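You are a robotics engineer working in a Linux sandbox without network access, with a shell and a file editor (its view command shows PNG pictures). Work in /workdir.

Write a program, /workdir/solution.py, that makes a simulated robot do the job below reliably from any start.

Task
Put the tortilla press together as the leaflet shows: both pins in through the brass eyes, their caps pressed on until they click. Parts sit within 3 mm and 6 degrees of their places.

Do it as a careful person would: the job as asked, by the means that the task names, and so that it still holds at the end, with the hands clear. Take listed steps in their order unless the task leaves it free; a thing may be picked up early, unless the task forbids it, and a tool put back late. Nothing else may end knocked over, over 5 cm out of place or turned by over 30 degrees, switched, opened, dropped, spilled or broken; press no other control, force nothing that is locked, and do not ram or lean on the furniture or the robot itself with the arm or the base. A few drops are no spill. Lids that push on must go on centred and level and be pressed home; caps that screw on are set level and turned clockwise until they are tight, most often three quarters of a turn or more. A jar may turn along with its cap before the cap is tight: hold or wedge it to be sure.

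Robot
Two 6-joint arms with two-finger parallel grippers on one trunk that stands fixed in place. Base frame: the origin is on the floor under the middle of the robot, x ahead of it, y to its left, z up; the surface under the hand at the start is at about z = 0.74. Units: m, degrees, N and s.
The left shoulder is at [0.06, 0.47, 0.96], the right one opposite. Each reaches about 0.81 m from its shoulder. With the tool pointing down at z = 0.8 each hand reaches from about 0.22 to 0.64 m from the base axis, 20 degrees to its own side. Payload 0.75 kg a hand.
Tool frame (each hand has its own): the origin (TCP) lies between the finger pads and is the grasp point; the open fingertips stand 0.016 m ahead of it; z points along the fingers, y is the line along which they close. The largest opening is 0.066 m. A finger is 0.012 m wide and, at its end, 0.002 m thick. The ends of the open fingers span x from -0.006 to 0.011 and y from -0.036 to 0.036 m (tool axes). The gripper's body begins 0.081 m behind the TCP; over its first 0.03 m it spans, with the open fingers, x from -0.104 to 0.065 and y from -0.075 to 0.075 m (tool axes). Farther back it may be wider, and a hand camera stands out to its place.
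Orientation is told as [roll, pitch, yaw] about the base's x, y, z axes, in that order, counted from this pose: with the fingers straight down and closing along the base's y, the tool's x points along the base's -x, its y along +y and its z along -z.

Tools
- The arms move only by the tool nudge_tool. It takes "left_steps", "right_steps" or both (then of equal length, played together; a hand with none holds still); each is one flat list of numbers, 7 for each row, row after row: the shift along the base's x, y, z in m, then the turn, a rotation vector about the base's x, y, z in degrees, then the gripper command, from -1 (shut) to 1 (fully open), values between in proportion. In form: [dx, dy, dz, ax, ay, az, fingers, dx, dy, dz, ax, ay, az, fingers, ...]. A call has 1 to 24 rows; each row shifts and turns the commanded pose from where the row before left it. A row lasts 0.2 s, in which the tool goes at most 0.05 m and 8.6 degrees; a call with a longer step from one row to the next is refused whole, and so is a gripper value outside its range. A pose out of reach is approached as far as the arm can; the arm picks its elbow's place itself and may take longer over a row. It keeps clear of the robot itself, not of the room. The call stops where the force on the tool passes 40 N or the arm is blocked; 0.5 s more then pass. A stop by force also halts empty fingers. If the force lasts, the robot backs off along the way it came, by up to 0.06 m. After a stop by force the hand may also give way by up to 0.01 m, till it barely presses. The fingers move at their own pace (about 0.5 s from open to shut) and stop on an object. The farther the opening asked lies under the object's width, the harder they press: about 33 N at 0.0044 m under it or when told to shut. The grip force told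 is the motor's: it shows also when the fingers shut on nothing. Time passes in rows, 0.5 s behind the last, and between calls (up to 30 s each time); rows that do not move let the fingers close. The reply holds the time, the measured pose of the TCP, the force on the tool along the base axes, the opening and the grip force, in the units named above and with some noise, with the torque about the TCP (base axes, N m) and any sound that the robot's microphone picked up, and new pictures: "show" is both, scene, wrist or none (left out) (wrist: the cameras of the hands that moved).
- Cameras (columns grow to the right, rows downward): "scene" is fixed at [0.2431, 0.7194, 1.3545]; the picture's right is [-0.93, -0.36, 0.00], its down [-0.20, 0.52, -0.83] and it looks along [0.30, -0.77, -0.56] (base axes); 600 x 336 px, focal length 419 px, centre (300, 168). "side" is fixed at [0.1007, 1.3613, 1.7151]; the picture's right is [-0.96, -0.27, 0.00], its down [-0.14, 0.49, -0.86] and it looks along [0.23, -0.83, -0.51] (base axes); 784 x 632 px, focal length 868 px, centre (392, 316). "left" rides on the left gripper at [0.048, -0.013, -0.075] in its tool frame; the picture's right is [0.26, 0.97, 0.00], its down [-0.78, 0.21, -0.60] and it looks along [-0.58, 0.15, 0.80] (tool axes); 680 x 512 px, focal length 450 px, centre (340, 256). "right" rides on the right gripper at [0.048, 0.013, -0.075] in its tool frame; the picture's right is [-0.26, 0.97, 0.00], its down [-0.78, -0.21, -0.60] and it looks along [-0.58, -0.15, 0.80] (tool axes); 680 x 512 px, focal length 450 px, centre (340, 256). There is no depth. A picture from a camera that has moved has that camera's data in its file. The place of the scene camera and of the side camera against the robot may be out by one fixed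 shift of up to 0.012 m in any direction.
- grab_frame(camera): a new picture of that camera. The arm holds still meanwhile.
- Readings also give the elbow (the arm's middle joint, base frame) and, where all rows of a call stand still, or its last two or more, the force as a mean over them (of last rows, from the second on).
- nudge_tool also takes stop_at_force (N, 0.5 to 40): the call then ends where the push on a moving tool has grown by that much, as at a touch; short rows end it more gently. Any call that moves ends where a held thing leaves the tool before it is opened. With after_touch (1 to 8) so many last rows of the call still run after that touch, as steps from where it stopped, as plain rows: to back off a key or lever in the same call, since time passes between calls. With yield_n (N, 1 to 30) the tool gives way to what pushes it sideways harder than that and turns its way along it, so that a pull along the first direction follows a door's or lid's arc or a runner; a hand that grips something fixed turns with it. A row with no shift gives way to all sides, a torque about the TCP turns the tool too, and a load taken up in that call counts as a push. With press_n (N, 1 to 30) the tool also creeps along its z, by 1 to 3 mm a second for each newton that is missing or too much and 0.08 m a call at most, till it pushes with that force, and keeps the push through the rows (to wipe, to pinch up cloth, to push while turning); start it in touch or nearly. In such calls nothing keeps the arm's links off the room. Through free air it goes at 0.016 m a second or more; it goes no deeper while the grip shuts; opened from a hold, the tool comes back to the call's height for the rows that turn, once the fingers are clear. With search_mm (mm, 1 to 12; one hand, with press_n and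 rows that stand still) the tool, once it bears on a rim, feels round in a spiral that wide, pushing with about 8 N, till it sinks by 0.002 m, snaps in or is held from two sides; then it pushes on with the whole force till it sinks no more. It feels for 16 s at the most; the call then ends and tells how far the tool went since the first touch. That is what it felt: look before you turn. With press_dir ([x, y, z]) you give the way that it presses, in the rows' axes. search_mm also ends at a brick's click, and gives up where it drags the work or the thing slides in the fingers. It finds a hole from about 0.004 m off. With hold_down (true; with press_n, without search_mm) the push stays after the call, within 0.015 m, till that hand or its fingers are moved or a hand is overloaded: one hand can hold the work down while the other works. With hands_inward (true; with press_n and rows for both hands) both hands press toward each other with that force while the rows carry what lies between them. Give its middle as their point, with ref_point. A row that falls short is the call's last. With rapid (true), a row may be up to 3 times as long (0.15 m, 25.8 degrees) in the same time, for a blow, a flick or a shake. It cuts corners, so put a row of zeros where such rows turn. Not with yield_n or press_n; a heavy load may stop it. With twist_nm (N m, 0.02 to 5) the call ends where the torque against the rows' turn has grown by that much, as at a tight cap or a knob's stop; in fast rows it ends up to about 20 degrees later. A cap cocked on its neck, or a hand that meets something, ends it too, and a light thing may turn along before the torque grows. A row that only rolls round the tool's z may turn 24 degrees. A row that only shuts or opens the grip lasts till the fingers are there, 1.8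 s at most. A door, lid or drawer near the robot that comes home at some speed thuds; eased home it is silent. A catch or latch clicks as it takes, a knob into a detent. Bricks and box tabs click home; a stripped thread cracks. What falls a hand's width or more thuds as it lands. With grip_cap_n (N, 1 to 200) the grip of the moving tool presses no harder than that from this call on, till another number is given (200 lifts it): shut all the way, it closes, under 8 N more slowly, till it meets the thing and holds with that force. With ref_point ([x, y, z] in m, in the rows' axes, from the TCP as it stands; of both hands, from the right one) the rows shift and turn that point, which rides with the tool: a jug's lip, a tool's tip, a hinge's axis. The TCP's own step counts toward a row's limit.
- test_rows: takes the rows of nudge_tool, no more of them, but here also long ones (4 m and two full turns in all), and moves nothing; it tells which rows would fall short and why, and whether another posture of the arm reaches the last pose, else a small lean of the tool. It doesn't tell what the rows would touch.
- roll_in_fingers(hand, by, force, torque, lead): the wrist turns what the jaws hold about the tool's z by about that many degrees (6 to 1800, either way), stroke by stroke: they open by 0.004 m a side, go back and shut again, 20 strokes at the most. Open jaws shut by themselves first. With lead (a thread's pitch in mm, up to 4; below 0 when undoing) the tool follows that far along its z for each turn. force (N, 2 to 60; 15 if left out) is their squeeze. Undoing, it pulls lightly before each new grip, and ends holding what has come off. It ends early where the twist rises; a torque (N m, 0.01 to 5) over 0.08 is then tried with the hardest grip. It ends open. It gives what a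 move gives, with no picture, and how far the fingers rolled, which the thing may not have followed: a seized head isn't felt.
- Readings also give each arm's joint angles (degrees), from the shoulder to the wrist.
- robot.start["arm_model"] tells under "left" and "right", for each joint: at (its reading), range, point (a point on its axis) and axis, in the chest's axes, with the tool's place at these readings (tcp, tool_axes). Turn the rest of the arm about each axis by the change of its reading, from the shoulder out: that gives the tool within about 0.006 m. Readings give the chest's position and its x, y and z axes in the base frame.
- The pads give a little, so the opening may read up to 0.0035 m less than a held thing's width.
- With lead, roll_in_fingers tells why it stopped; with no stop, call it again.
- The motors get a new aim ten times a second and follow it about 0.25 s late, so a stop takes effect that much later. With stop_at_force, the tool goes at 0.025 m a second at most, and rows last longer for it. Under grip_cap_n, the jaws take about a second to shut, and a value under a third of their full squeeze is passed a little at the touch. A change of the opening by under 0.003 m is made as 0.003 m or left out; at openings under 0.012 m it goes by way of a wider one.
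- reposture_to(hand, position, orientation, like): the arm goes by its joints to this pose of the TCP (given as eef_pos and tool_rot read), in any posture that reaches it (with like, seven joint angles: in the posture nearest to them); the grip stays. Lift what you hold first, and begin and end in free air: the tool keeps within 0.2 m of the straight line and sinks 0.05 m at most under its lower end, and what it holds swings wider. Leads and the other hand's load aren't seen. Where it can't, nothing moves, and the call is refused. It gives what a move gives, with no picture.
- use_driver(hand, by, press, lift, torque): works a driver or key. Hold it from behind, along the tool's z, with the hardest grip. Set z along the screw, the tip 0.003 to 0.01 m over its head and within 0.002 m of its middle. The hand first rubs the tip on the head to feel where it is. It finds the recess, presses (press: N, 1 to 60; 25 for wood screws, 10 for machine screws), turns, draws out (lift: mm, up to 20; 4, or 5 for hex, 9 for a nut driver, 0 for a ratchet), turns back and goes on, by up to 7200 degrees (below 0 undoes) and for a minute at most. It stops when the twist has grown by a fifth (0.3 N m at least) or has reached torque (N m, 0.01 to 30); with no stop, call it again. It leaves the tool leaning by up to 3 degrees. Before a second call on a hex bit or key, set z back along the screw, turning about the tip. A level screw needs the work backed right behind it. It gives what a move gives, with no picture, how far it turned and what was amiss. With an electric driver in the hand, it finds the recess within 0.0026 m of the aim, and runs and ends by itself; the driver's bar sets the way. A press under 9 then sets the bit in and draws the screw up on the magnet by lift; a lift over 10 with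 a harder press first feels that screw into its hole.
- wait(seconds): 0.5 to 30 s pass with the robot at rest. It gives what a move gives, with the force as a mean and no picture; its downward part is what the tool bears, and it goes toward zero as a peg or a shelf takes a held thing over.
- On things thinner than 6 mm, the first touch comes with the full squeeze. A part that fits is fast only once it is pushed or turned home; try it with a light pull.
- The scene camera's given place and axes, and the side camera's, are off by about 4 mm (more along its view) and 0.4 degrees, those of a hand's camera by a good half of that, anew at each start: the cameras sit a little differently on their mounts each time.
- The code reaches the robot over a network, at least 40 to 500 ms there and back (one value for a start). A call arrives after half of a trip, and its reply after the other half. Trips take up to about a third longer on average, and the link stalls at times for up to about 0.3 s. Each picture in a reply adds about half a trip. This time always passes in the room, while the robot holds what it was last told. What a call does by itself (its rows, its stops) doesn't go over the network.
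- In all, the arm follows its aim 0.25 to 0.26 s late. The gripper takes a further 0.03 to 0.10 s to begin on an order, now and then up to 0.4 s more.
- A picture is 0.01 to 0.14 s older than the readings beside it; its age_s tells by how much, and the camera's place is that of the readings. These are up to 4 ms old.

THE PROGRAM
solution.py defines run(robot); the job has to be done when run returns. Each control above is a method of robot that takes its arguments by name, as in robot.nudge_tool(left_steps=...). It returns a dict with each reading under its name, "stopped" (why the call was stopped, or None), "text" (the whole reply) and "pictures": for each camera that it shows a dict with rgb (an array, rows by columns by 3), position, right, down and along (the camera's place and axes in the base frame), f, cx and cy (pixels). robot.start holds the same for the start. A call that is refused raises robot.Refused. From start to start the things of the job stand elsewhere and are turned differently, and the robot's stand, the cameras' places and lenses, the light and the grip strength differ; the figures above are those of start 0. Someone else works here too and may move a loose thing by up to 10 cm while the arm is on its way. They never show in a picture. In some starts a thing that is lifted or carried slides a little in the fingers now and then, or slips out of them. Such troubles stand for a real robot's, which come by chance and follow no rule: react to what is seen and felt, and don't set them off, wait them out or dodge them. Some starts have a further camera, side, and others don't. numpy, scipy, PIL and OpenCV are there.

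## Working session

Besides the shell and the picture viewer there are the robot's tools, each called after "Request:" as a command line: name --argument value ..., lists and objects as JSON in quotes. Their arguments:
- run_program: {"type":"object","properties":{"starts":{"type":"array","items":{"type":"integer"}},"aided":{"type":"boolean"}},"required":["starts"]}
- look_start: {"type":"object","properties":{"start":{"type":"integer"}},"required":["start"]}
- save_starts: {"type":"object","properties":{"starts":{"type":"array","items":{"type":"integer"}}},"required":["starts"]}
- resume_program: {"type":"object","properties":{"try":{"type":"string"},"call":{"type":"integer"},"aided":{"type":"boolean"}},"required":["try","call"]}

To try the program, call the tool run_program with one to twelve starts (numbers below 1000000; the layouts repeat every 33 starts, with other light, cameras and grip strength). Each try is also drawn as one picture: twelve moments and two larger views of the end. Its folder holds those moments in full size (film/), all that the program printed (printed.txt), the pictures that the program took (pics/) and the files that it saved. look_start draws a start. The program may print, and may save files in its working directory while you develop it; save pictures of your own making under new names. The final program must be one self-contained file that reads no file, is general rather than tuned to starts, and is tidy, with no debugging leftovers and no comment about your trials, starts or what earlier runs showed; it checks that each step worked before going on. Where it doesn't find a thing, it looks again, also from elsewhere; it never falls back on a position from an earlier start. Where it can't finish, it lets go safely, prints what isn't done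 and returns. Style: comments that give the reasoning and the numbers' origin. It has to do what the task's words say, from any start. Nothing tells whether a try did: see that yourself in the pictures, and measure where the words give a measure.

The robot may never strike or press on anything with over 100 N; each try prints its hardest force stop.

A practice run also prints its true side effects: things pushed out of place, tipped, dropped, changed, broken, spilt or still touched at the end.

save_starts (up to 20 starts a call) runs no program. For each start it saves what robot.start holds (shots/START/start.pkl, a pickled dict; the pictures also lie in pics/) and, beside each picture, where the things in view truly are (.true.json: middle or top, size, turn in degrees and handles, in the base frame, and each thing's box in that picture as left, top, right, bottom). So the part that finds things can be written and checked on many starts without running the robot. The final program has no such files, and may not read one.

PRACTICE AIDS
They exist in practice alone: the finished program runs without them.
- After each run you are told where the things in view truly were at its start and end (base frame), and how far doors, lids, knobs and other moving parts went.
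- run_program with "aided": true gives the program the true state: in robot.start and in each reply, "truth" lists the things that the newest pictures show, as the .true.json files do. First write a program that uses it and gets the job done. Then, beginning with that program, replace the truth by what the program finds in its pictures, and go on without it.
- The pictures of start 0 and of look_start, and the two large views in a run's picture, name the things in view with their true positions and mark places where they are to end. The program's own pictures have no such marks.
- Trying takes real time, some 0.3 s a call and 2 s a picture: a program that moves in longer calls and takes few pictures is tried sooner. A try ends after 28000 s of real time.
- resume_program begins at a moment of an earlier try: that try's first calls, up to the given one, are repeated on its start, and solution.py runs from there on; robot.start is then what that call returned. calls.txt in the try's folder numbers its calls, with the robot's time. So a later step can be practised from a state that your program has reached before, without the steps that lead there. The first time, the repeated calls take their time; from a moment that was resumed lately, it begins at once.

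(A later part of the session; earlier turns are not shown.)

```bash
cd /workdir && cat src/40_world*
```

```text
# ------------------------------------------------------------------------------ what is where

def links(side, q):
    """The frames of upper arm, forearm and tool at joint angles q; `side` is 1 for the right arm, else -1."""
    q = np.moveaxis(np.asarray(q, float), -1, 0)
    upper = shift(60, -470 * side, 960) @ turn("z", side * q[0]) @ turn("y", q[1])
    fore = upper @ shift(59.55, 0, 300) @ turn("y", q[2]) @ turn("z", side * q[3])
    return upper, fore, fore @ shift(z=300) @ turn("y", q[4]) @ turn("z", side * q[5]) @ shift(z=199.7)


def joints_for(side, T):
    """The joint angles that give tool pose T, with the elbow up. Out of reach, the elbow is straight."""
    wrist = T[..., :3, 3] - 199.7 * T[..., :3, 2] - (60, -470 * side, 960)
    reach, upper, crook = length(wrist), np.hypot(59.55, 300), np.arctan2(59.55, 300)
    swing = np.arctan2(wrist[..., 1], wrist[..., 0])
    bend = np.arccos(np.clip((reach ** 2 - upper ** 2 - 300 ** 2) / (600 * upper), -1, 1))
    lean = np.arccos(wrist[..., 2] / reach) - np.arctan2(300 * np.sin(bend), upper + 300 * np.cos(bend))
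    R = inverse(turn("z", swing / RAD) @ turn("y", (lean + bend) / RAD)) @ T
    return np.stack([side * swing, lean - crook, bend + crook, side * np.arctan2(R[..., 1, 2], R[..., 0, 2]),
                     np.arccos(np.clip(R[..., 2, 2], -1, 1)), side * np.arctan2(R[..., 2, 1], -R[..., 2, 0])], -1) / RAD


def spread_of(distance, angle):
    return np.repeat([distance, angle], 3).astype(float)


UPPER_ARM = [box(ROBOT, (-25, 25), (-25, 25), (0, 270)), box(ROBOT, (-25, 90), (-45, 45), (250, 330))]
FOREARM = [box(ROBOT, (-22, 22), (-25, 25), (0, 200)), box(ROBOT, (-28, 28), (-55, 55), (190, 320))]


class Linkage:
    """Where an arm's tool is, going by its joints. Each joint's zero and the arm's foot are a little off."""

    def __init__(self, world, side):
        self.world, self.side = world, side
        self.joints, self.errors = np.zeros(6), np.zeros(9)
        self.rows = world.enlist(self, (1.2, 1.0, 1.2, 3.2, 3.0, 3.2, 6, 6, 6))

    def links(self, q):
        return [shift(*self.errors[6:]) @ T for T in links(self.side, q + self.errors[:6])]

    def joints_for(self, T):
        return joints_for(self.side, shift(*-self.errors[6:]) @ T) - self.errors[:6]

    def set(self, joints):
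        self.joints = joints
        self.upper, self.fore, self.pose = self.links(joints)

    def jacobian(self):
        """The tool's twist, in its own frame, for a degree of each joint."""
        moved = inverse(self.pose) @ self.links(self.joints + 1e-3 * np.eye(6))[2]
        return np.c_[moved[:, :3, 3], moved[:, (2, 0, 1), (1, 2, 0)] / RAD].T / 1e-3

    def slopes(self):
        J = np.zeros((6, len(self.world.covariance)))
        J[:, self.rows] = np.c_[self.jacobian(), np.r_[self.pose[:3, :3].T, np.zeros((3, 3))]]
        return J

    def correct(self, step):
        self.errors = self.errors + step
        self.set(self.joints)


class Frame:
    """A pose that is being estimated: `local` in its parent's frame, or in the room's if it has no parent."""

    def __init__(self, world, parent, local, spread):
        self.world, self.parent, self.local = world, parent, local
        self.rows = world.enlist(self, spread)

    @property
    def pose(self):
        return self.parent.pose @ self.local if self.parent else self.local

    def slopes(self):
        """How the pose's twist depends on the filter's errors."""
        J = np.eye(len(self.world.covariance))[self.rows]
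        return J + adjoint(inverse(self.local)) @ self.parent.slopes() if self.parent else J

    def seen_from(self, other):
        """The pose in another frame, with its slopes."""
        if other is None:
            return self.pose, self.slopes()
        T = inverse(other.pose) @ self.pose
        return T, self.slopes() - adjoint(inverse(T)) @ other.slopes()

    def doubt(self, other, point=(0, 0, 0)):
        """The covariance of one of this frame's points against another frame, in the room's axes."""
        H = self.pose[:3, :3] @ adjoint(shift(*-np.array(point)))[:3] @ self.seen_from(other)[1]
        return H @ self.world.covariance @ H.T

    def correct(self, step):
        self.local = self.local @ twist_pose(step)

    def loosen(self, spread, frame=np.eye(4)):
        """Allows for an unseen motion, whose spread is told in a frame within this one."""
        A = adjoint(frame) * spread
        self.world.covariance[self.rows, self.rows] += A @ A.T

    def attach(self, parent):
        self.local, H = self.seen_from(parent)
        self.parent = parent
        self.world.recast(self.rows, H)

    def restart(self, parent, local, spread, frame=np.eye(4)):
        self.parent, self.local = parent, local
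        self.world.recast(self.rows, 0)
        self.loosen(spread, frame)


class Camera(Frame):
    def __init__(self, world, name, parent, local, spread):
        super().__init__(world, parent, local, spread)
        self.name, self.grey = name, BOARD_RGB

    def balance(self, picture):
        """Takes the board's colour as this camera sees it: the commonest near-grey before the robot."""
        pixels = picture.project(apply(inverse(self.pose), grid(range(260, 680, 5), range(-450, 450, 5), [BOARD])))
        pixels = pixels[picture.holds(pixels)]
        if len(pixels):
            logs = read(picture.logs, pixels[None])[0]
            for slack in (1.0, 0.6, 0.35):
                r, g, b = (logs - self.grey).T
                near = (abs(r) < 0.25 + 0.15 * slack) & (abs(r - g) < 0.12 * slack) & (abs(g - b) < 0.09 * slack)
                if near.sum() > 200:
                    self.grey = np.median(logs[near], 0)


class Thing(Frame):
    def __init__(self, world, kind):
        super().__init__(world, None, shift(), np.zeros(6))
        self.kind, self.solids = kind, MODELS[kind]
        self.skin = skin_of(self.solids)
        self.middle = (self.skin.min(0) + self.skin.max(0)) / 2
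        self.small = kind in ("block", "pin", "cap")
        self.known = self.fallen = False
        self.fits = []

    @property
    def body(self):
        return self.solids, self.pose

    @property
    def placed(self):
        """Whether it is known, and so is any part that it sits in."""
        return self.known and (not isinstance(self.parent, Thing) or self.parent.placed)

    @property
    def loose(self):
        return self.kind in GRIPS and not self.parent

    @property
    def seen(self):
        """Whether the latest pictures showed it where it is thought to be."""
        return any(fit.quality > FAIR_FIT for fit in self.fits)

    @property
    def missed(self):
        """Whether they should have shown it, and did not."""
        return not self.seen and any(fit.size > (12 if self.small else 50) for fit in self.fits)

    def jolt(self, share=1.0):
        """Allows for what a knock or a slip may do to a part in its seat, in the fingers or on the table."""
        if isinstance(self.parent, Thing):
            self.loosen(share * spread_of(3, 4), shift(*self.middle))
        elif self.parent:
            self.loosen(share * np.array([7, 1, 7, 3, 12, 3]), inverse(self.local) @ shift(*PINCH))
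        else:
            level = inverse(self.pose) @ shift(*apply(self.pose, self.middle))
            self.loosen(share * np.array([7, 7, 0.3, 0.3, 0.3, 5]), level)


# Right fits mostly score 0.5 to 0.9, wrong ones under 0.3. Where a thing is expected, less will do.
FAIR_FIT, GOOD_FIT = 0.34, 0.44
LYING = np.array([60, 60, 0.5, 0.5, 0.5, 30])
LYING_ANYHOW = np.array([60, 60, 8, 8, 8, 30])


class World:
    """A Kalman filter over the errors of all the frames."""

    def __init__(self):
        self.covariance, self.members, self.arms = np.zeros((0, 0)), [], []
        # The large things come first, as their fits narrow the search for the small ones.
        self.things = [Thing(self, kind) for kind in
                       ("base", "plate", "board", "lever", "leaflet", "block", "pin", "pin", "cap", "cap")]
        self.base, self.plate, self.board, self.lever, self.leaflet, self.block = self.things[:6]
        self.pins, self.caps = self.things[6:8], self.things[8:]
        self.reserved = []                  # room in which nothing is to be set down

    def enlist(self, member, spread):
        rows = slice(len(self.covariance), len(self.covariance) + len(spread))
        self.covariance = np.pad(self.covariance, (0, len(spread)))
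        self.covariance[rows, rows] = np.diag(np.square(spread))
        self.members.append(member)
        return rows

    def recast(self, rows, H):
        F = np.eye(len(self.covariance))
        F[rows] = H
        self.covariance = F @ self.covariance @ F.T

    def bodies(self, without=()):
        return [thing.body for thing in self.things if thing.placed and thing not in without]

    def missing(self):
        return [thing for thing in self.things if not thing.known and thing is not self.leaflet]

    def lose(self, thing):
        """Forgets where a thing is. It may have come to lie anyhow."""
        thing.attach(None)
        thing.known, thing.fallen = False, thing is not self.base

    def measure(self, frame, origin, information, pull):
        """Takes in a measured twist of `frame` against `origin`, as its information and that times the twist."""
        T, H = frame.seen_from(origin)
        shared = self.covariance @ H.T
        spread = H @ shared
        damping = np.linalg.inv(np.eye(6) + information @ spread)
        wanted = T @ twist_pose(spread @ damping @ pull)
        gain = shared @ np.linalg.inv(spread + 1e-9 * np.eye(6))
        # The errors are too large for one linear step to land on the wanted pose.
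        for _ in range(3):
            step = gain @ twist_of(inverse(frame.pose) @ (origin.pose if origin else np.eye(4)) @ wanted)
            for member in self.members:
                member.correct(step[member.rows])
        H = frame.seen_from(origin)[1]
        shared = self.covariance @ H.T
        loss = shared @ np.linalg.solve(np.eye(6) + information @ H @ shared, information) @ shared.T
        self.covariance = self.covariance - (loss + loss.T) / 2

    def absorb(self, frame, fit):
        """Takes in a fit, allowing for what the model and the readings may be off by."""
        eye = inverse(fit.pose)[:3, 3]
        sight = fit.centre - eye
        # An outline a little too wide or narrow looks like a change of distance.
        depth = sight * (0.15 + 0.2 * length(sight) / fit.picture.f) / fit.extent
        noise = np.diag(spread_of(0.1 + 0.0006 * length(sight), 0.1 + 8 / fit.extent) ** 2)
        noise[:3, :3] += np.outer(depth, depth)
        A = adjoint(shift(*fit.centre))
        damping = np.linalg.inv(np.eye(6) + fit.information @ A @ noise @ A.T)
        self.measure(frame, fit.picture.camera, damping @ fit.information, damping @ fit.pull)

    def others(self, thing, camera):
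        """Everything else that a camera may see, in its frame."""
        bodies = self.bodies(without=[thing])
        for arm in self.arms:
            bodies += [(arm.fingers[:2], arm.tool.pose)] if arm.camera is camera else arm.bodies()
        back = inverse(camera.pose)
        return [(solids, back @ T) for solids, T in bodies]

    def fit(self, picture, thing, search=None):
        T, H = thing.seen_from(picture.camera)
        spread = H @ self.covariance @ H.T + np.diag(spread_of(0.2, 0.1) ** 2)
        return Fit(picture, thing.solids, T, spread, self.others(thing, picture.camera), search)

    def track(self, picture, thing, doubted):
        """Fits a thing where it is expected or, if that matches much better, a little way off."""
        fit = self.fit(picture, thing)
        # A short piece of outline matches something anywhere, given enough leeway.
        if fit.size < 6 + 2.5 * fit.leeway:
            return False
        if fit.quality < 0.65 and (fit.size > 15 if doubted else fit.size > 80 and thing.loose):
            before = self.covariance.copy()
            thing.jolt()
            jolted = self.fit(picture, thing)
            if jolted.quality > max(fit.quality + 0.1, GOOD_FIT) and jolted.size > 0.6 * fit.size:
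                fit = jolted
            else:
                self.covariance = before
        if fit.quality > FAIR_FIT:
            self.absorb(thing, fit)
        thing.fits.append(fit)
        return True

    def observe(self, pictures, things, doubted=()):
        for thing in self.things:
            thing.fits = []
            thing.loosen(spread_of(0.06, 0.02))
        tasks = [(picture, thing) for thing in self.things if thing.placed and thing in things for picture in pictures]
        # What was too vague at first gets a second turn, when the rest has shown where the camera is.
        for _ in range(2):
            tasks = [(picture, thing) for picture, thing in tasks if not self.track(picture, thing, thing in doubted)]

    def find_in_hand(self, thing, picture):
        """A thing that has swung far round in the fingers is looked for at a fan of angles."""
        thing.jolt()
        best = thing.local
        for thing.local in shift(*PINCH) @ turn("y", np.arange(-80, 81, 16)) @ shift(*-PINCH) @ best:
            fit = self.fit(picture, thing)
            if fit.size > 25 and fit.quality > max([GOOD_FIT] + [old.quality for old in thing.fits]):
                best, thing.fits = thing.local, [fit]
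        thing.local = best
        if thing.seen:
            self.absorb(thing, thing.fits[0])

    def levels_for(self, thing):
        """The heights of the surfaces on which a thing may lie."""
        if thing in (self.board, self.leaflet):
            return [TABLE]
        if thing.fallen:
            return [BOARD, TABLE, BOARD + 22, BOARD + 42]
        if thing.small:
            return [BOARD, TABLE] + [self.plate.pose[2, 3] + 16] * self.plate.known
        return [BOARD]

    def places(self, picture, kind, rest, level, near):
        """Level frames on a grid, where the picture might show such a thing resting."""
        if kind == "board":
            x, y, yaw = grid(range(330, 630, 12), range(-220, 221, 12), range(-105, -74, 3)).T
        elif kind == "leaflet":
            x, y, yaw = (grid(range(230, 430, 12), range(-360, 361, 15), range(-120, -59, 5))
                         + (*self.board.pose[:2, 3], 0)).T
        else:
            # Some pixel of the thing's most telling colour must show this point of it.
            colour = WALNUT if kind in ("base", "plate") else MODELS[kind][0].colour
            points = top_view(kind, rest)[colour]
            anchor = points[np.minimum(length(points - points[:, None]), 15).sum(1).argmin()]
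            step, turns = (8, 60) if colour == WALNUT else (4, 48 if kind == "pin" else 16)
            if self.board.known:
                spots = apply(self.board.pose, grid(range(-470, 471, step), range(-230, 311, step), [0]))
            else:
                spots = grid(range(220, 780, step), range(-560, 561, step), [0.0])
            spots[:, 2] = level + anchor[2]
            pixels = picture.project(apply(inverse(picture.camera.pose), spots))
            spots = spots[picture.holds(pixels) & (picture.like(colour, pixels) > 0.5)]
            if near is not None:
                spots = spots[length(spots[:, :2] - near[:2]) < 150]
            return (shift(*spots.T)[:, None] @ turn("z", np.arange(turns) * 360 / turns) @ shift(*-anchor)).reshape(-1, 4, 4)
        return shift(x, y, level) @ turn("z", yaw)

    def proposals(self, picture, thing, near):
        """Poses at which the picture's colours suit the thing, the best and most varied first."""
        found, picture = [], picture.for_search(self.others(thing, picture.camera))
        for rest, level in itertools.product(range(len(RESTS[thing.kind])), self.levels_for(thing)):
            places = self.places(picture, thing.kind, rest, level, near)
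            if self.board.known and thing is not self.leaflet:
                # Something has to bear the thing, and nothing to be in its way.
                feet = apply(places @ RESTS[thing.kind][rest], [thing.middle]) * (1, 1, 0) + level * Z
                overhang = 8 + 0.4 * np.ptp(thing.skin, axis=0).max() * thing.fallen
                borne = level == TABLE or gap(feet, self.bodies(), overhang + 1) < overhang
                places = places[borne & (gap(feet + 6 * Z, self.bodies(), 1) > -3.5)]
            for rank, (score, T) in enumerate(rank_by_colour(picture, thing.kind, rest, places, 8)):
                found.append((score * (0.9 if rest else 1) * 0.96 ** rank, T))
        return [T for _, T in sorted(found, key=lambda item: -item[0])]

    def snapshot(self):
        return self.covariance.copy(), [dict(vars(member)) for member in self.members]

    def restore(self, snapshot):
        self.covariance = snapshot[0].copy()
        for member, state in zip(self.members, snapshot[1]):
            vars(member).update(state)

    def find(self, thing, pictures, near=None):
        """Looks for a thing afresh. Of the poses that any picture suggests, takes the one they all bear out best."""
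        thing.fits = []
        best = self.snapshot()
        thing.known = False
        start = self.snapshot()
        record, tried = 0.0, []
        for picture in pictures:
            self.restore(start)
            for T in self.proposals(picture, thing, near)[:14 if thing.small or thing.fallen else 7]:
                self.restore(start)
                level = inverse(T) @ shift(*apply(T, thing.middle))
                thing.restart(None, T, LYING_ANYHOW if thing.fallen else LYING, level)
                A = adjoint(level) * ((25, 8, 0.5, 0.1, 0.1, 2) if thing is self.board else (5, 5, 0.5, 0.5, 0.5, 4))
                fit = self.fit(picture, thing, search=A @ A.T)
                marks = apply(picture.camera.pose @ fit.pose, thing.skin[::7])
                if fit.quality < GOOD_FIT or fit.weakest < 0.3 or any(length(marks - old).max() < 2.5 for old in tried):
                    continue
                tried.append(marks)
                self.absorb(thing, fit)
                thing.known, thing.fits = True, [fit]
                for other in pictures:
                    if other is not picture:
                        thing.fits.append(self.fit(other, thing))
                        if thing.fits[-1].quality > GOOD_FIT:
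                            self.absorb(thing, thing.fits[-1])
                score = sum(np.sqrt(fit.size) * (fit.quality - 0.35) for fit in thing.fits if fit.size >= 3)
                if score > record:
                    record, best = score, self.snapshot()
        self.restore(best)
        return record > 0
```

```bash
cd /workdir && cat src/50_arm* src/60_plan*
```

```text
# -------------------------------------------------------------------------------------- arms

FLEX = spread_of(0.9, 0.2)              # what the joints' zeros leave unexplained of the tool's pose
# How the joints follow their commands, in degrees: what they sag, what they trail when they move, and
# what they give for each N m of load.
SAG = np.array([0, 0.9, 0.6, -0.1, 0.1, 0])
FRICTION = np.array([0.28, 0.62, 0.42, 0.1, 0.1, 0.22])
GIVE = np.array([0.7, 0.22, 0.35, 0.8, 0.42, 2.4])


def camera_pose(data):
    u, _, v = np.linalg.svd(np.c_[data["right"], data["down"], data["along"]])
    return pose(u @ v, np.multiply(data["position"], 1000))


class Arm:
    """One arm: where it is, what it holds, and how far its soft joints rest from their command."""

    def __init__(self, world, name, reply):
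        self.world, self.name = world, name
        self.side = 1 if name == "right" else -1
        self.linkage = Linkage(world, self.side)
        self.tool = Frame(world, self.linkage, shift(), FLEX)
        mount = inverse(self.tool_reading(reply)) @ camera_pose(reply["pictures"][name])
        self.camera = Camera(world, name, self.tool, mount, spread_of(2.5, 0.3))
        self.read(reply)
        self.command, self.lean, self.opening, self.held = self.joints, np.zeros(6), OPEN, None
        # A joint that has just moved rests at its command + sag - friction * its direction.
        self.lag = np.c_[SAG, FRICTION]
        self.lag_covariance = np.tile(np.diag([0.5, 0.08]) ** 2, (6, 1, 1))
        world.arms.append(self)

    def tool_reading(self, reply):
        R = Rotation.from_euler("xyz", reply[self.name + "_tool_rot"], degrees=True).as_matrix()
        return pose(R * (-1, 1, -1), np.multiply(reply[self.name + "_eef_pos"], 1000))

    def read(self, reply):
        self.width = 1000 * reply[self.name + "_gripper_width"]
        self.force = np.array(reply.get(self.name + "_mean force", reply[self.name + "_ft_force"]))
        # The tool's place is told more finely than the joints' angles are.
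        joints = joints_for(self.side, self.tool_reading(reply))
        # What the links give under load changes with the posture.
        kept = np.exp(-length(joints - self.joints) / 60)
        self.tool.local = twist_pose(kept * twist_of(self.tool.local))
        self.world.recast(self.tool.rows, kept * np.eye(len(self.world.covariance))[self.tool.rows])
        self.tool.loosen(FLEX * np.sqrt(1 - kept ** 2))
        self.linkage.set(joints)

    @property
    def joints(self):
        return self.linkage.joints

    @property
    def fingers(self):
        return fingers(round(2 * max(self.width, 0)) / 2)

    @property
    def other(self):
        return next(arm for arm in self.world.arms if arm is not self)

    def joints_for(self, T):
        return self.linkage.joints_for(T @ inverse(self.tool.local))

    def line_to(self, goal):
        """Postures along the straight way to a tool pose."""
        step = difference(goal, self.tool.pose)
        shares = np.linspace(0, 1, int(length(step) / 15) + 2)[1:]
        way = self.joints_for(np.array([between(self.tool.pose, goal, share) for share in shares]))
        if not np.isfinite(strain(way, -8)).all() or abs(np.diff([self.joints, *way], axis=0)).max() > 40:
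            raise Trouble(f"the {self.name} arm cannot go straight on")
        return way

    def bodies(self):
        return [(self.fingers + PALM, self.tool.pose), (FOREARM, self.linkage.fore), (UPPER_ARM, self.linkage.upper)]

    def see_fingers(self, picture):
        """The fingers' outline tells how the camera sits on the hand."""
        T, H = self.tool.seen_from(self.camera)
        fit = Fit(picture, self.fingers[:2], T, H @ self.world.covariance @ H.T, [])
        if fit.quality > GOOD_FIT:
            self.world.absorb(self.tool, fit)
        return fit

    def commands_for(self, path, push):
        """Commands that lead the joints along a path and build up the force `push` at the fingertips.

        A joint that need not move keeps its command.
        """
        J = (adjoint(shift(*-PINCH)) @ self.linkage.jacobian())[:3] / RAD / 1000
        leans = np.linspace(self.lean, GIVE * (push @ self.linkage.pose[:3, :3] @ J), len(path) + 1)
        commands, command, at = [], self.command - self.lean, self.joints
        self.heading = np.zeros(6)
        for q, self.lean in zip(path, leans[1:]):
            moving = abs(q - at) > 0.03
            self.heading = np.where(moving, np.sign(q - at), self.heading)
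            command = np.where(moving, q - self.lag[:, 0] + self.lag[:, 1] * self.heading, command)
            at = np.where(moving, q, at)
            commands.append(command + self.lean)
        return commands

    def learn_lag(self, before):
        """One small Kalman filter for each joint's sag and friction, fed after a move through free air."""
        travel = min(length(self.joints - before), 60)
        for j, P in enumerate(self.lag_covariance):
            P += np.diag([0.04 + 0.01 * travel, 0.01 + 0.001 * travel]) ** 2
            if self.heading[j]:
                h = np.array([1, -self.heading[j]])
                gain = P @ h / (h @ P @ h + 0.15 ** 2)
                self.lag[j] += gain * (self.joints[j] - self.command[j] - h @ self.lag[j])
                P -= np.outer(gain, h @ P)


# ---------------------------------------------------------------------------------- planning

# Inside the joints' ranges, and away from the straight elbow and wrist, where the robot's own
# inverse kinematics would not follow the joint commands.
LOWEST = np.array([-60, -60, 29, -150, 14, -168])
HIGHEST = np.array([100, 70, 160, 150, 120, 168])
GROUND = ([box(WOOD, (-500, 1500), (-1500, 1500), (TABLE - 200, TABLE))], shift())
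STAND = ([box(GREY, (-500, 170), (-800, 800), (0, 845))], shift())
# Beyond the board's ends stand things of other jobs, which have no models: the hands stay above them.
CLUTTER = [box(GREY, (side * 500, side * 1100), (-250, 500), (0, 150)) for side in (-1, 1)]


def strain(q, spare=0):
    """What speaks against a posture: 0 for an easy one, infinite for one without so many degrees to spare."""
    edge = np.minimum(q - LOWEST, HIGHEST - q)
    return np.where((edge > spare).all(-1), (np.maximum(1 - edge / 22, 0) ** 2).sum(-1), np.inf)


def obstacles(arm, without=(), other_arm=True):
    world = arm.world
    bodies = world.bodies([arm.held, *without]) + [GROUND, STAND]
    if world.board.known:
        bodies.append((CLUTTER, world.board.pose))
    if not (world.board.known and world.base.known):
        bodies.append((GROUND[0], shift(z=150)))
    if not world.leaflet.known:
        behind = world.board.pose[0, 3] + 290 if world.board.known else 680
        bodies += [(MODELS["leaflet"], shift(behind, y, TABLE) @ turn("z", -90)) for y in (-400, 0, 400)]
    return bodies + (arm.other.bodies() if other_arm else [])


def clearance(arm, q, bodies, width=None, load=True, limit=40.0):
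    """How near the hand, its wrist and its load come to the bodies, for each posture."""
    points = skin_of((arm.fingers if width is None else fingers(width)) + PALM)
    if load and arm.held:
        points = np.vstack([points, apply(arm.held.local, arm.held.skin)])
    _, fore, tool = arm.linkage.links(q)
    return gap(np.concatenate([apply(tool @ arm.tool.local, points), apply(fore, FOREARM[1].skin[::3])], -2), bodies, limit)


def travel(a, b):
    """Roughly how far the hand goes between two postures."""
    return length((b - a) * (9, 9, 7, 4, 4.5, 3))


def route(arm, goal, margin):
    """Postures to pass on the way to the goal, or None. The way leads over things."""
    bodies, start = obstacles(arm), arm.joints
    ends = clearance(arm, np.array([start, goal]), bodies)

    def above(q):
        tool = links(arm.side, q)[2]
        home = unit((60, -470 * arm.side, 0) - tool[:3, 3] * (1, 1, 0))
        lifts = np.array([(45, 0), (40, 40), (100, 15), (100, 100), (180, 60), (200, 170)]) @ np.array([Z, home])
        return [q, q + (0, -13, 5, 0, 0, 0), *joints_for(arm.side, shift(*lifts.T) @ tool)]

    @functools.lru_cache(maxsize=None)
    def is_free(a, b):
        a, b = np.array(a), np.array(b)
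        q = np.linspace(a, b, int(travel(a, b) / 18) + 2)
        # The margin may shrink only toward an end that is itself close to something.
        need = np.minimum(ends[0] + travel(start, q) * margin / 220, ends[1] + travel(goal, q) * margin / 220) - 2
        inside = (b > np.minimum(LOWEST, start) - 3).all() and (b < np.maximum(HIGHEST, start) + 1).all()
        return inside and (clearance(arm, q, bodies) >= np.minimum(need, margin)).all()

    ways = [[start, a, b, goal] for a in above(start) for b in above(goal)]
    detours = np.random.default_rng(0).normal((0, -25, 20, 0, 0, 0), (18, 15, 20, 25, 25, 40), (len(ways), 6))
    ways += [[start, a, (a + b) / 2 + detour, b, goal] for (_, a, b, _), detour in zip(ways, detours)]
    for way in sorted(ways, key=lambda way: travel(np.array(way[:-1]), np.array(way[1:])).sum()):
        if all(is_free(tuple(a), tuple(b)) for a, b in zip(way, way[1:])):
            return way[1:]
    return None


def viewpoints(arm, points, distances, facing, subject):
    """Postures from which the hand's camera sees the points from one of the sides `facing`, the best
    first, and what speaks against the best."""
    rng, count = np.random.default_rng(1), 6000
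    target = points.mean(0)
    swing = np.arctan2(target[1] + 470 * arm.side, target[0] - 60) / RAD
    tool = (turn("z", swing) @ turn("y", rng.uniform(95, 200, count)) @ turn("x", rng.uniform(-50, 50, count))
            @ turn("z", rng.uniform(-160, 160, count)))
    # The fingers fill the picture's lower corners, so the target goes above its middle.
    sight = unit(np.c_[rng.uniform(-0.25, 0.25, count), rng.uniform(-0.3, -0.1, count), np.ones(count)])
    camera = tool @ arm.camera.local
    away = -np.einsum("nij,nj->ni", camera[:, :3, :3], sight)
    distance = rng.uniform(*distances, count)
    tool[:, :3, 3] = target + away * distance[:, None] - camera[:, :3, 3]
    q, askew = arm.joints_for(tool), angle_between(away, np.reshape(facing, (-1, 1, 3))).min(0) / 55
    cost = np.where(askew < 1, 2 * askew ** 2 + strain(q) + travel(arm.joints, q) / 2000 + distance / distances[1], np.inf)
    order, best = np.argsort(cost)[:np.isfinite(cost).sum()], np.zeros(0, int)
    while len(order) and len(best) < 50:
        some, order = order[:200], order[200:]
        best = np.r_[best, some[clearance(arm, q[some], obstacles(arm)) > 30]][:50]
    scene = arm.world.bodies([subject]) + arm.other.bodies()
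    for i in best:
        back = inverse(tool[i] @ arm.camera.local)
        seen = apply(back, points)
        own = [(fingers(OPEN)[:2], tool[i])]
        shown = cast([(solids, back @ T) for solids, T in scene + own], unit(seen))[0] > length(seen) - 3
        shown &= (abs(seen[:, :2]) < (0.72, 0.53) * seen[:, 2:]).all(1)
        cost[i] += 5 * (1 - shown.mean())
    return q[best[np.argsort(cost[best])]], cost[best].min(initial=np.inf)
```

```bash
cd /workdir && cat src/65_grasp* src/70_rig*
```

```text
class Seat:
    """A part's place in the press, and the straight way into it.

    `poses` are the part's equally good poses in the host's frame. The part comes in against the
    direction `out`; its point `lead` meets the mouth when it has `mouth` mm still to go.
    """

    def __init__(self, name, things, host, poses, out, mouth, lead):
        self.name, self.things, self.host, self.poses = name, things, host, np.reshape(poses, (-1, 4, 4))
        self.out, self.mouth, self.lead = out, mouth, np.array(lead, float)
        self.part = None                # the part that has been seen to sit there

    def nearest(self, T):
        """The one of the poses that is most like T, in the host's frame."""
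        return self.poses[np.einsum("ij,nij->n", (inverse(self.host.pose) @ T)[:3, :3], self.poses[:, :3, :3]).argmax()]

    def misfit(self, thing):
        """How far a thing's leading point is from its place, along the host's axes, and how far it is turned."""
        T, wanted = inverse(self.host.pose) @ thing.pose, self.nearest(thing.pose)
        angle = angle_between(T[:3, 0], X) if len(self.poses) > 2 else length(difference(T, wanted)[3:])
        return apply(T, self.lead) - apply(wanted, self.lead), angle

    def holds(self, thing):
        """The task allows 3 mm and 6 degrees; a little is kept in hand for the picture's error."""
        miss, angle = self.misfit(thing)
        return thing.placed and length(miss) < 2.6 and angle < 5.5

    def depth(self, thing, aside=3.0):
        """How far a thing is in the mouth, if it is in line with it."""
        miss, angle = self.misfit(thing)
        in_line = thing.placed and length(np.cross(miss, self.out)) < aside and angle < 25 and miss @ self.out > -6
        return self.mouth - miss @ self.out if in_line else -np.inf

    def tool_pose(self, thing, wanted, left):
        """Where the hand is when the part that it holds has `left` mm to go to the pose `wanted`."""
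        return self.host.pose @ shift(*self.out * left) @ wanted @ inverse(thing.local)

    @property
    def outward(self):
        return self.host.pose[:3, :3] @ self.out


def seats_of(world):
    """The seats in the leaflet's order."""
    base, rolls = world.base, turn("x", np.arange(0, 360, 7.5))

    def pin_and_cap(name, bore):
        return [Seat(name + " pin", world.pins, base, bore @ shift(CHEEK + 10) @ rolls, X, -TIP - 10, (TIP, 0, 0)),
                Seat(name + " cap", world.caps, base, bore @ shift(-CHEEK - 10.7) @ rolls, -X, 11.3, (10, 0, 0))]

    return [Seat("top plate", [world.plate], base, PLATE_SEAT, Z, 24, (0, 0, 28)),
            *pin_and_cap("hinge", HINGE),
            Seat("wear block", [world.block], world.plate, SOCKET @ turn("z", [0, 180]), Z, 12, (0, 0, -12)),
            Seat("lever", [world.lever], base, FULCRUM @ turn("y", [0, 180]), Z, 26, (0, 0, 0)),
            *pin_and_cap("lever", FULCRUM)]


@functools.lru_cache(maxsize=None)
def grasps(kind):
    """Tool poses in a thing's frame, with the width held and what speaks against fitting the part so held."""
    rows = []
    for (grip, width, depth), tilt, flip in itertools.product(GRIPS[kind], np.arange(0, 360, 7.5), (0, 180)):
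        lean = abs(wrap(2 * tilt)) / 2
        # The corners of the fingertips, 11 mm apart, stay 2 mm short of what the thing lies on.
        beyond = min((depth - 2 - 5.5 * np.sin(lean * RAD)) / max(np.cos(lean * RAD), 0.3), 10)
        G = grip @ turn("y", 180 + tilt) @ turn("z", flip) @ shift(-PINCH[0], 0, beyond - 16)
        if kind in ("pin", "cap"):
            # Leaning back from the fork leaves room for the other hand, and lets the camera sight along the pin.
            ahead = grip[:3, 0] @ G[:3, :3]
            pitch = np.arctan2(ahead[2], -ahead[0]) / RAD
            cost = ((pitch - (38 if kind == "pin" else 46)) / 16) ** 2 if 10 < pitch < 65 else np.inf
        else:
            cost = (lean / 70) ** 2 + length(grip[:3, 3] - GRIPS[kind][0][0][:3, 3]) / 50
            if kind != "block" and G[1, 0] * grip[1, 3] < 0:
                cost += 0.4                 # the hand's camera looks away from the round end
        rows.append((G, width, cost))
    return tuple(map(np.array, zip(*rows)))


def resting_places(world, thing, rests):
    """Poses in which a thing could be set down: on the board, or on the top plate if it is small."""
    # On the board a thing may overhang, so long as its middle stays well inside the edge.
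    surfaces = [(world.board, shift(z=12), (308, 132), 22)]
    if thing.small and world.plate.placed:
        surfaces += [(world.plate, shift(x, -103, 16), (12, 60), 12) for x in (-50, 50)]
    places = []
    for (under, surface, half, step), rest in itertools.product(surfaces, rests):
        x, y, yaw = grid(*(range(-h, h + 1, step) for h in half), range(0, 360, 30)).T
        T = under.pose @ surface @ shift(x, y) @ turn("z", yaw) @ shift(*-apply(rest, thing.middle)[:2]) @ rest
        others = world.bodies([thing, world.board, under]) + [(under.solids[1:], under.pose)] + world.reserved
        T = T[gap(apply(T, [thing.middle]), others) > 20]
        if thing.kind == "pin":
            ends = apply(shift(z=-14) @ T, [[0, 0, 0], [TIP, 0, 0]])
            T = T[(gap(ends[:, :, None], [under.body]) < -2).all(1)]
        for stride in (15, 2):
            T = T[gap(apply(T, thing.skin[::stride]), others, 14) > 13]
        places.append(T)
    return np.concatenate(places)


def backed_off(tool, distance):
    """The pose from which the hand comes at a grasp: along its fingers, and a little from above."""
    return pose(tool[..., :3, :3], tool[..., :3, 3] + distance * unit(0.35 * Z - tool[..., :3, 2]))


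def opening_for(arm, tool, width, bodies):
    """The widest of a few openings with which the hand can come to a grasp and leave it, or None."""
    q = arm.joints_for(np.array([backed_off(tool, d) for d in (0, 12, 30, 60)]))
    return next((w for w in (width + 24, width + 15, width + 8) if clearance(arm, q, bodies, w, False, 4).min() > 0.3), None)


def easiest(arm, tools, widths, costs, bodies):
    """Of these grasps in the room, the number and the cost of the easiest that the hand has room for."""
    costs = costs + strain(arm.joints_for(tools), 2) + strain(arm.joints_for(backed_off(tools, 60)), 2)
    for i in np.argsort(costs)[:min(150, np.isfinite(costs).sum())]:
        if opening_for(arm, tools[i], widths[i], bodies):
            return i, costs[i]
    return None, np.inf


def spare_place(arm):
    """Where the arm can most easily set down what it holds."""
    thing = arm.held
    places = resting_places(arm.world, thing, RESTS[thing.kind][:3])
    tools = places @ inverse(thing.local)
    costs = travel(arm.joints, arm.joints_for(tools)) / 500 + 4 * tools[:, 2, 1] ** 2
    best, _ = easiest(arm, tools, np.full(len(tools), round(arm.width)), costs, obstacles(arm, other_arm=False))
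    if best is None:
        raise Trouble(f"there is no room for the {thing.kind}")
    return places[best]


class Transfer:
    """The first move of the easiest way to bring a thing to its seat, by way of up to two resting places.

    Gives the arm, the grasp, the width held, the whole way's cost and either the resting `place` or,
    if the thing can go straight to its seat, None there. What lies too far off or too near something
    else is approached with a `skew`, and is tipped square by the fingers as they shut.
    """

    LEANS = np.array([0, -12, 12, -24, 24])
    SKEWS = shift(*PINCH) @ shift(z=-20 * abs(np.sin(LEANS * RAD))) @ turn("x", LEANS) @ shift(*-PINCH)

    def __init__(self, world, thing, seat, base_pose=None):
        self.world, self.thing, self.seat, self.arms = world, thing, seat, world.arms
        arms, self.later = world.arms, base_pose is not None
        self.tools, self.widths, fitting = grasps(thing.kind)
        host = seat.host.pose
        self.coming = []
        if self.later:
            host = base_pose if seat.host is world.base else base_pose @ PLATE_SEAT
            self.coming = [(world.base.solids, base_pose), (world.plate.solids, base_pose @ PLATE_SEAT)]
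        self.out = host[:3, :3] @ seat.out
        rests = [RESTS[thing.kind][i] for i in {"pin": [1], "block": [1, 2]}.get(thing.kind, [0])]
        self.poses = [np.array([thing.pose] * len(self.SKEWS)), host @ seat.poses, resting_places(world, thing, rests)]
        self.tables = [np.hstack([self.costs(arm, poses, stage) for arm in arms]) for stage, poses in enumerate(self.poses)]
        self.tables[0] += abs(self.LEANS[:, None]) / 4
        self.tables[1] += np.tile(fitting, len(arms))
        # Testing for room is slow, so only the best way's steps are tested, until one way passes.
        has_room = functools.lru_cache(maxsize=None)(self.has_room)
        for _ in range(400):
            self.cost, steps = self.best_way()
            blocked = next((step for step in steps if not has_room(*step)), None)
            if blocked is None:
                break
            self.tables[blocked[0]][blocked[1:]] = np.inf
        if blocked or not steps:
            raise Trouble(f"no hand can bring the {thing.kind} to its place")
        hand, grasp = divmod(steps[0][2], len(self.tools))
        self.arm, self.grasp, self.width = arms[hand], self.tools[grasp], self.widths[grasp]
        self.place = self.poses[2][steps[2][1]] if len(steps) > 2 else None
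        self.skew = self.SKEWS[steps[0][1]]
        self.steps = steps

    def costs(self, arm, poses, stage):
        """The strain of each grasp at each pose; stage 0 is where the thing lies, 1 its seat, 2 a resting place."""
        up = poses[:, 2, :3]
        # What lies loose is taken with the fingers closing level, or they would roll it over.
        usable = (up @ self.tools[:, :3, 2].T < -0.45) & (abs(up @ self.tools[:, :3, 1].T) < (0.85 if stage == 1 else 0.25))
        tools = poses[np.nonzero(usable)[0]] @ self.tools[np.nonzero(usable)[1]]
        if stage == 0:
            tools = tools @ self.SKEWS[np.nonzero(usable)[0]]
        before = shift(*self.out * (self.seat.mouth + 15)) @ tools if stage == 1 else backed_off(tools, 60)
        table = np.full(usable.shape, np.inf, np.float32)
        table[usable] = strain(arm.joints_for(np.array([tools, before])), 5 if stage else 1).sum(0) + tools[:, 2, 1] ** 2
        return table

    def best_way(self):
        """The least cost, and its steps as (stage, pose, hand and grasp): the two ends, then the resting places."""
        starts, seats, rests = self.tables
        start, end = starts.min(0), seats.min(0)

        def way(cost, first, last, *stops):
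            return cost, [(0, starts[:, first].argmin(), first), (1, seats[:, last].argmin(), last), *((2, *stop) for stop in stops)]

        def cheapest(extra):
            columns = np.r_[np.nonzero(np.isfinite(extra))[0], 0]
            sums = rests[:, columns] + extra[columns]
            return sums.min(1) + 2, columns[sums.argmin(1)]        # setting a thing down counts as 2

        ways = [way(np.inf if self.later else (start + end).min(), *[(start + end).argmin()] * 2)]
        if ways[0][0] > 2 and len(rests):
            (there, first), (onward, last) = cheapest(start), cheapest(end)
            a = (there + onward).argmin()
            ways.append(way(there[a] + onward[a] - 2, first[a], last[a], (a, first[a]), (a, last[a])))
            if min(ways[0][0], ways[1][0]) > 6:
                into, out_of = rests + there[:, None], rests + onward[:, None]
                middle = (into.min(0) + out_of.min(0)).argmin()
                a, b = into[:, middle].argmin(), out_of[:, middle].argmin()
                ways.append(way(into[a, middle] + out_of[b, middle], first[a], last[b],
                                (a, first[a]), (a, middle), (b, middle), (b, last[b])))
        cost, steps = min(ways, key=lambda found: found[0])
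        return cost, steps if np.isfinite(cost) else []

    def has_room(self, stage, row, column):
        hand, grasp = divmod(column, len(self.tools))
        arm, T, width = self.arms[hand], self.poses[stage][row], self.widths[grasp]
        bodies = obstacles(arm, [self.thing], other_arm=False) + [(self.thing.solids, T)]
        tool = T @ self.tools[grasp] @ self.SKEWS[0 if stage else row]
        if stage == 2 and clearance(arm, arm.joints_for(tool), self.coming, width + 15, False) < 6:
            return False
        if stage == 1 and self.later:
            return True
        if stage == 1:
            q = arm.joints_for(shift(*np.outer(self.out, np.linspace(0, self.seat.mouth + 15, 4))) @ tool)
            if clearance(arm, q, bodies[:-1], width, False, 4).min() < 0.3:
                return False
        return opening_for(arm, tool, width, bodies) is not None


def slid(start, goal, shares, early=0.0):
    """Poses of the base on its way over the board; with `early` above 0 it turns before it shifts."""
    shares = np.asarray(shares, float)
    bow = early * shares * (1 - shares)
    x, y = (start[:2, 3] + np.multiply.outer(shares - bow, goal[:2, 3] - start[:2, 3])).T
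    return shift(x, y, start[2, 3]) @ turn("z", (shares + bow) * wrap(yaw_of(goal) - yaw_of(start))) @ pose(start[:3, :3])


def awkwardness(T):
    """What speaks against working on the base at this pose.

    The shoulders are 940 mm apart, so both hands get at the farther fork with ease only if it is
    about midway between them and at most 520 mm ahead, with its bore running across.
    """
    x, y, _ = max((T @ HINGE)[:3, 3], (T @ FULCRUM)[:3, 3], key=lambda point: point[0])
    return (max(x - 520, 0) / 35) ** 2 + (y / 35) ** 2 + ((abs(yaw_of(T)) - 90) / 12) ** 2


def working_place(world):
    """Where to slide the base: the pose, how early to turn it, and the loose things that are in the way."""
    start, options = world.base.pose, []
    loose = [thing for thing in world.things if thing.known and thing.loose and thing is not world.base]
    # The base's middle stays 65 mm inside the board's edge, so that it cannot tip.
    nearest = world.board.pose[0, 3] - 100
    for x, y, yaw, early in itertools.product((420, 440, 460), (-40, -20, 0, 20, 40), (-90, 90), (0, -1, 1)):
        goal = shift(max(x, nearest), y, start[2, 3]) @ turn("z", yaw)
        swept = inverse(slid(start, goal, np.linspace(0.1, 1, 10), early))

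        def room(thing, frames):
            return (abs(apply(frames @ thing.pose, thing.skin)[..., :2]) - (90, 125)).max(-1).min()

        # Beside the finished press, a finger needs 17 mm to get down to what lies there.
        in_way = [thing for thing in loose
                  if room(thing, swept) < min(14, room(thing, inverse(start)) - 1) or room(thing, swept[-1]) < 23]
        # With the eyes to the left, both pins and both caps have to change hands.
        cost = awkwardness(goal) + 0.6 * len(in_way) + (wrap(yaw - yaw_of(start)) / 75) ** 2 + 3 * (yaw > 0) + 0.1 * abs(early)
        options.append((cost, goal, early, in_way))
    return min(options, key=lambda option: option[0])[1:]


def drag_grip(world, goal, early):
    """The arm, grasp and width by which to slide the base, and its poses as far as that arm can take it."""
    way = slid(world.base.pose, goal, np.linspace(0, 1, 13), early)
    tools, widths, _ = grasps("base")
    options = []
    for arm, (G, width) in itertools.product(world.arms, zip(tools, widths)):
        if G[2, 2] < -0.6:
            strains = np.maximum.accumulate(strain(arm.joints_for(way @ G), 4))
            for last in (4, 8, 12):
                # The base follows the fork that has farther to go more willingly.
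                moved = length((way[last] @ G - way[0] @ G)[:3, 3])
                options.append((strains[last] - last / 6 - moved / 40, arm, G, width, way[:last + 1]))
    for cost, arm, G, width, poses in sorted(options, key=lambda option: option[0]):
        bodies = obstacles(arm, [world.base], other_arm=False)
        if np.isfinite(cost + strain(arm.joints_for(backed_off(poses[[0, -1]] @ G, 60))).sum()) \
                and all(opening_for(arm, T @ G, width, bodies + [(world.base.solids, T)]) for T in poses[::4]):
            return arm, G, width, poses
    raise Trouble("no hand can get at the base")


# ------------------------------------------------------------------------------------ moving

class Trouble(Exception):
    """A step did not go as planned."""


PARKED = np.array([5.0, -28, 112, 0, 85, 0])
NO_PUSH = np.zeros(3)


class Rig:
    """Moves the arms along joint paths, making up for their sag and friction."""

    def __init__(self, robot):
        self.robot, self.world = robot, World()
        self.arms = [Arm(self.world, name, robot.start) for name in ("left", "right")]
        self.clicked = False
        for arm in self.arms:
            self.recommand(arm)
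        self.follow({arm: [arm.joints + (0, -10, 4, 0, 0, 0), PARKED] for arm in self.arms})

    def take(self, reply):
        self.clicked |= any(sound in reply["text"].partition("heard:")[2] for sound in ("snap", "click"))
        for arm in self.arms:
            arm.read(reply)

    def recommand(self, arm):
        """The robot does not tell its commanded pose, so at the start and after a stop it is given a known one."""
        arm.command, arm.lean = arm.joints - arm.lag[:, 0], np.zeros(6)
        T = links(arm.side, arm.command)[2]
        angles = Rotation.from_matrix(T[:3, :3] * (-1, 1, -1)).as_euler("xyz", degrees=True)
        try:
            self.take(self.robot.reposture_to(hand=arm.name, position=list(T[:3, 3] / 1000), orientation=list(angles)))
        except self.robot.Refused:
            arm.lag_covariance[:, 0, 0] += 1

    def send(self, commands):
        """Plays each arm's joint commands, a row for each or as many as the limits of a row demand."""
        rows = {}
        for arm, path in commands.items():
            rows[arm] = [arm.command]
            for command in path:
                step = difference(*links(arm.side, [command, rows[arm][-1]])[2])
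                pieces = int(max(length(step[:3]) / 47, length(step[3:]) / 8.1)) + 1
                rows[arm] += list(np.linspace(rows[arm][-1], command, pieces + 1)[1:])
        count = max(map(len, rows.values())) + 1        # two rows at rest give the force as a mean
        for first in range(0, count, 24):
            steps = {}
            for arm, path in rows.items():
                part = [path[min(i, len(path) - 1)] for i in range(first, min(first + 24, count) + 1)]
                tools, arm.command = links(arm.side, part)[2], part[-1]
                steps[arm.name + "_steps"] = [float(value) for a, b in zip(tools, tools[1:]) for value in
                                              (*difference(b, a) * spread_of(0.001, 1), 2 * arm.opening / OPEN - 1)]
            reply = self.robot.nudge_tool(**steps)
            self.take(reply)
            if reply["stopped"] or "out of reach" in reply["text"]:
                for arm in commands:
                    self.recommand(arm)
                raise Trouble(reply["stopped"] or "a pose was out of reach")

    def follow(self, ways, pace=40.0, pushes=None):
        """Leads arms through their postures, about `pace` mm to a row.

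        Arms that may touch something are given `pushes`, the forces they are to press with. What they
        then lag is the work's doing, so nothing is learnt from it.
        """
        commands, before = {}, {arm: arm.joints for arm in ways}
        for arm, way in ways.items():
            corners = [arm.joints, *way]
            path = np.vstack([np.linspace(a, b, int(travel(a, b) / 15) + 2) for a, b in zip(corners, corners[1:])])
            tools = links(arm.side, path)[2]
            moves = np.array([difference(b, a) for a, b in zip(tools, tools[1:])])
            rows = np.r_[0, np.cumsum(np.maximum(length(moves[:, :3]) / pace, length(moves[:, 3:]) / min(pace / 4, 7)))]
            # The first and last rows are short ones, so that nothing is jerked.
            shares = np.cumsum([0.4, *np.ones(int(rows[-1] + 0.2)), 0.4])
            wanted = np.array([np.interp(shares / shares[-1] * rows[-1], rows, angles) for angles in path.T]).T
            commands[arm] = arm.commands_for(wanted, pushes[arm] if pushes else NO_PUSH)
        self.send(commands)
        if not pushes:
            for arm in ways:
                arm.learn_lag(before[arm])

    def go(self, arm, postures):
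        """Takes the arm through free air to the first of the postures that it can get to."""
        for margin, goal in itertools.product((36, 20, 8), postures[:4]):
            way = route(arm, goal, margin)
            if way is not None:
                return self.follow({arm: way}, 24 if arm.held else 40)
        raise Trouble(f"the {arm.name} arm has no free way")

    def slide(self, arm, goal, pace=10.0, push=None):
        self.follow({arm: arm.line_to(goal)}, pace, None if push is None else {arm: push})

    def settle(self, arm, goal, tolerance, point=PINCH, along=Z):
        """Goes to a pose, again and again until a point of the hand is close enough, above all across `along`."""
        for _ in range(7):
            self.slide(arm, goal, 6)
            miss = apply(goal, point) - apply(arm.tool.pose, point)
            if length(miss - 0.5 * along * (miss @ along)) < tolerance:
                break

    def creep(self, arm, start, direction, distance, limit, step=2.5):
        """Advances from the pose `start` in short steps, pushing harder where it sticks, up to the limit in N.

        Returns how far it got.
        """
        gone, push = (arm.tool.pose - start)[:3, 3] @ direction, 0.0
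        for _ in range(int(2 * distance / step) + 16):
            self.slide(arm, shift(*direction * min(gone + step, distance + 1)) @ start, 2, direction * push)
            gained = (arm.tool.pose - start)[:3, 3] @ direction - gone
            gone += gained
            if gone > distance - 0.5 or (gained < 0.4 and push == limit):
                break
            # Sideways the arm yields 3 mm to the newton, so a push that moves it is changed only gently.
            push = np.clip(push + (1 + 0.4 * push if gained < 0.4 else 0.3 * (0.8 * step - gained)), 0, limit)
        self.world.base.jolt(0.08)
        return gone

    def squeeze(self, arm, brace, direction):
        """Presses two hands toward each other, harder and harder, and tells whether something clicked."""
        self.clicked = False
        for force in range(3, 31, 3):
            try:
                self.follow({arm: [arm.joints], brace: [brace.joints]}, 2, {arm: force * direction, brace: -force * direction})
            except Trouble:
                break
            if self.clicked:
                break
        self.relax(arm, brace)
        return self.clicked

    def relax(self, *arms):
        """Takes all push off the arms, so that they do not spring when the fingers open."""
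        for arm in arms:
            arm.lean = np.zeros(6)
        self.send({arm: np.linspace(arm.command, arm.joints - arm.lag[:, 0], 5)[1:] for arm in arms})

    def grip(self, arm, opening):
        arm.opening = min(opening, OPEN)
        self.send({arm: [arm.command] * 3})
```

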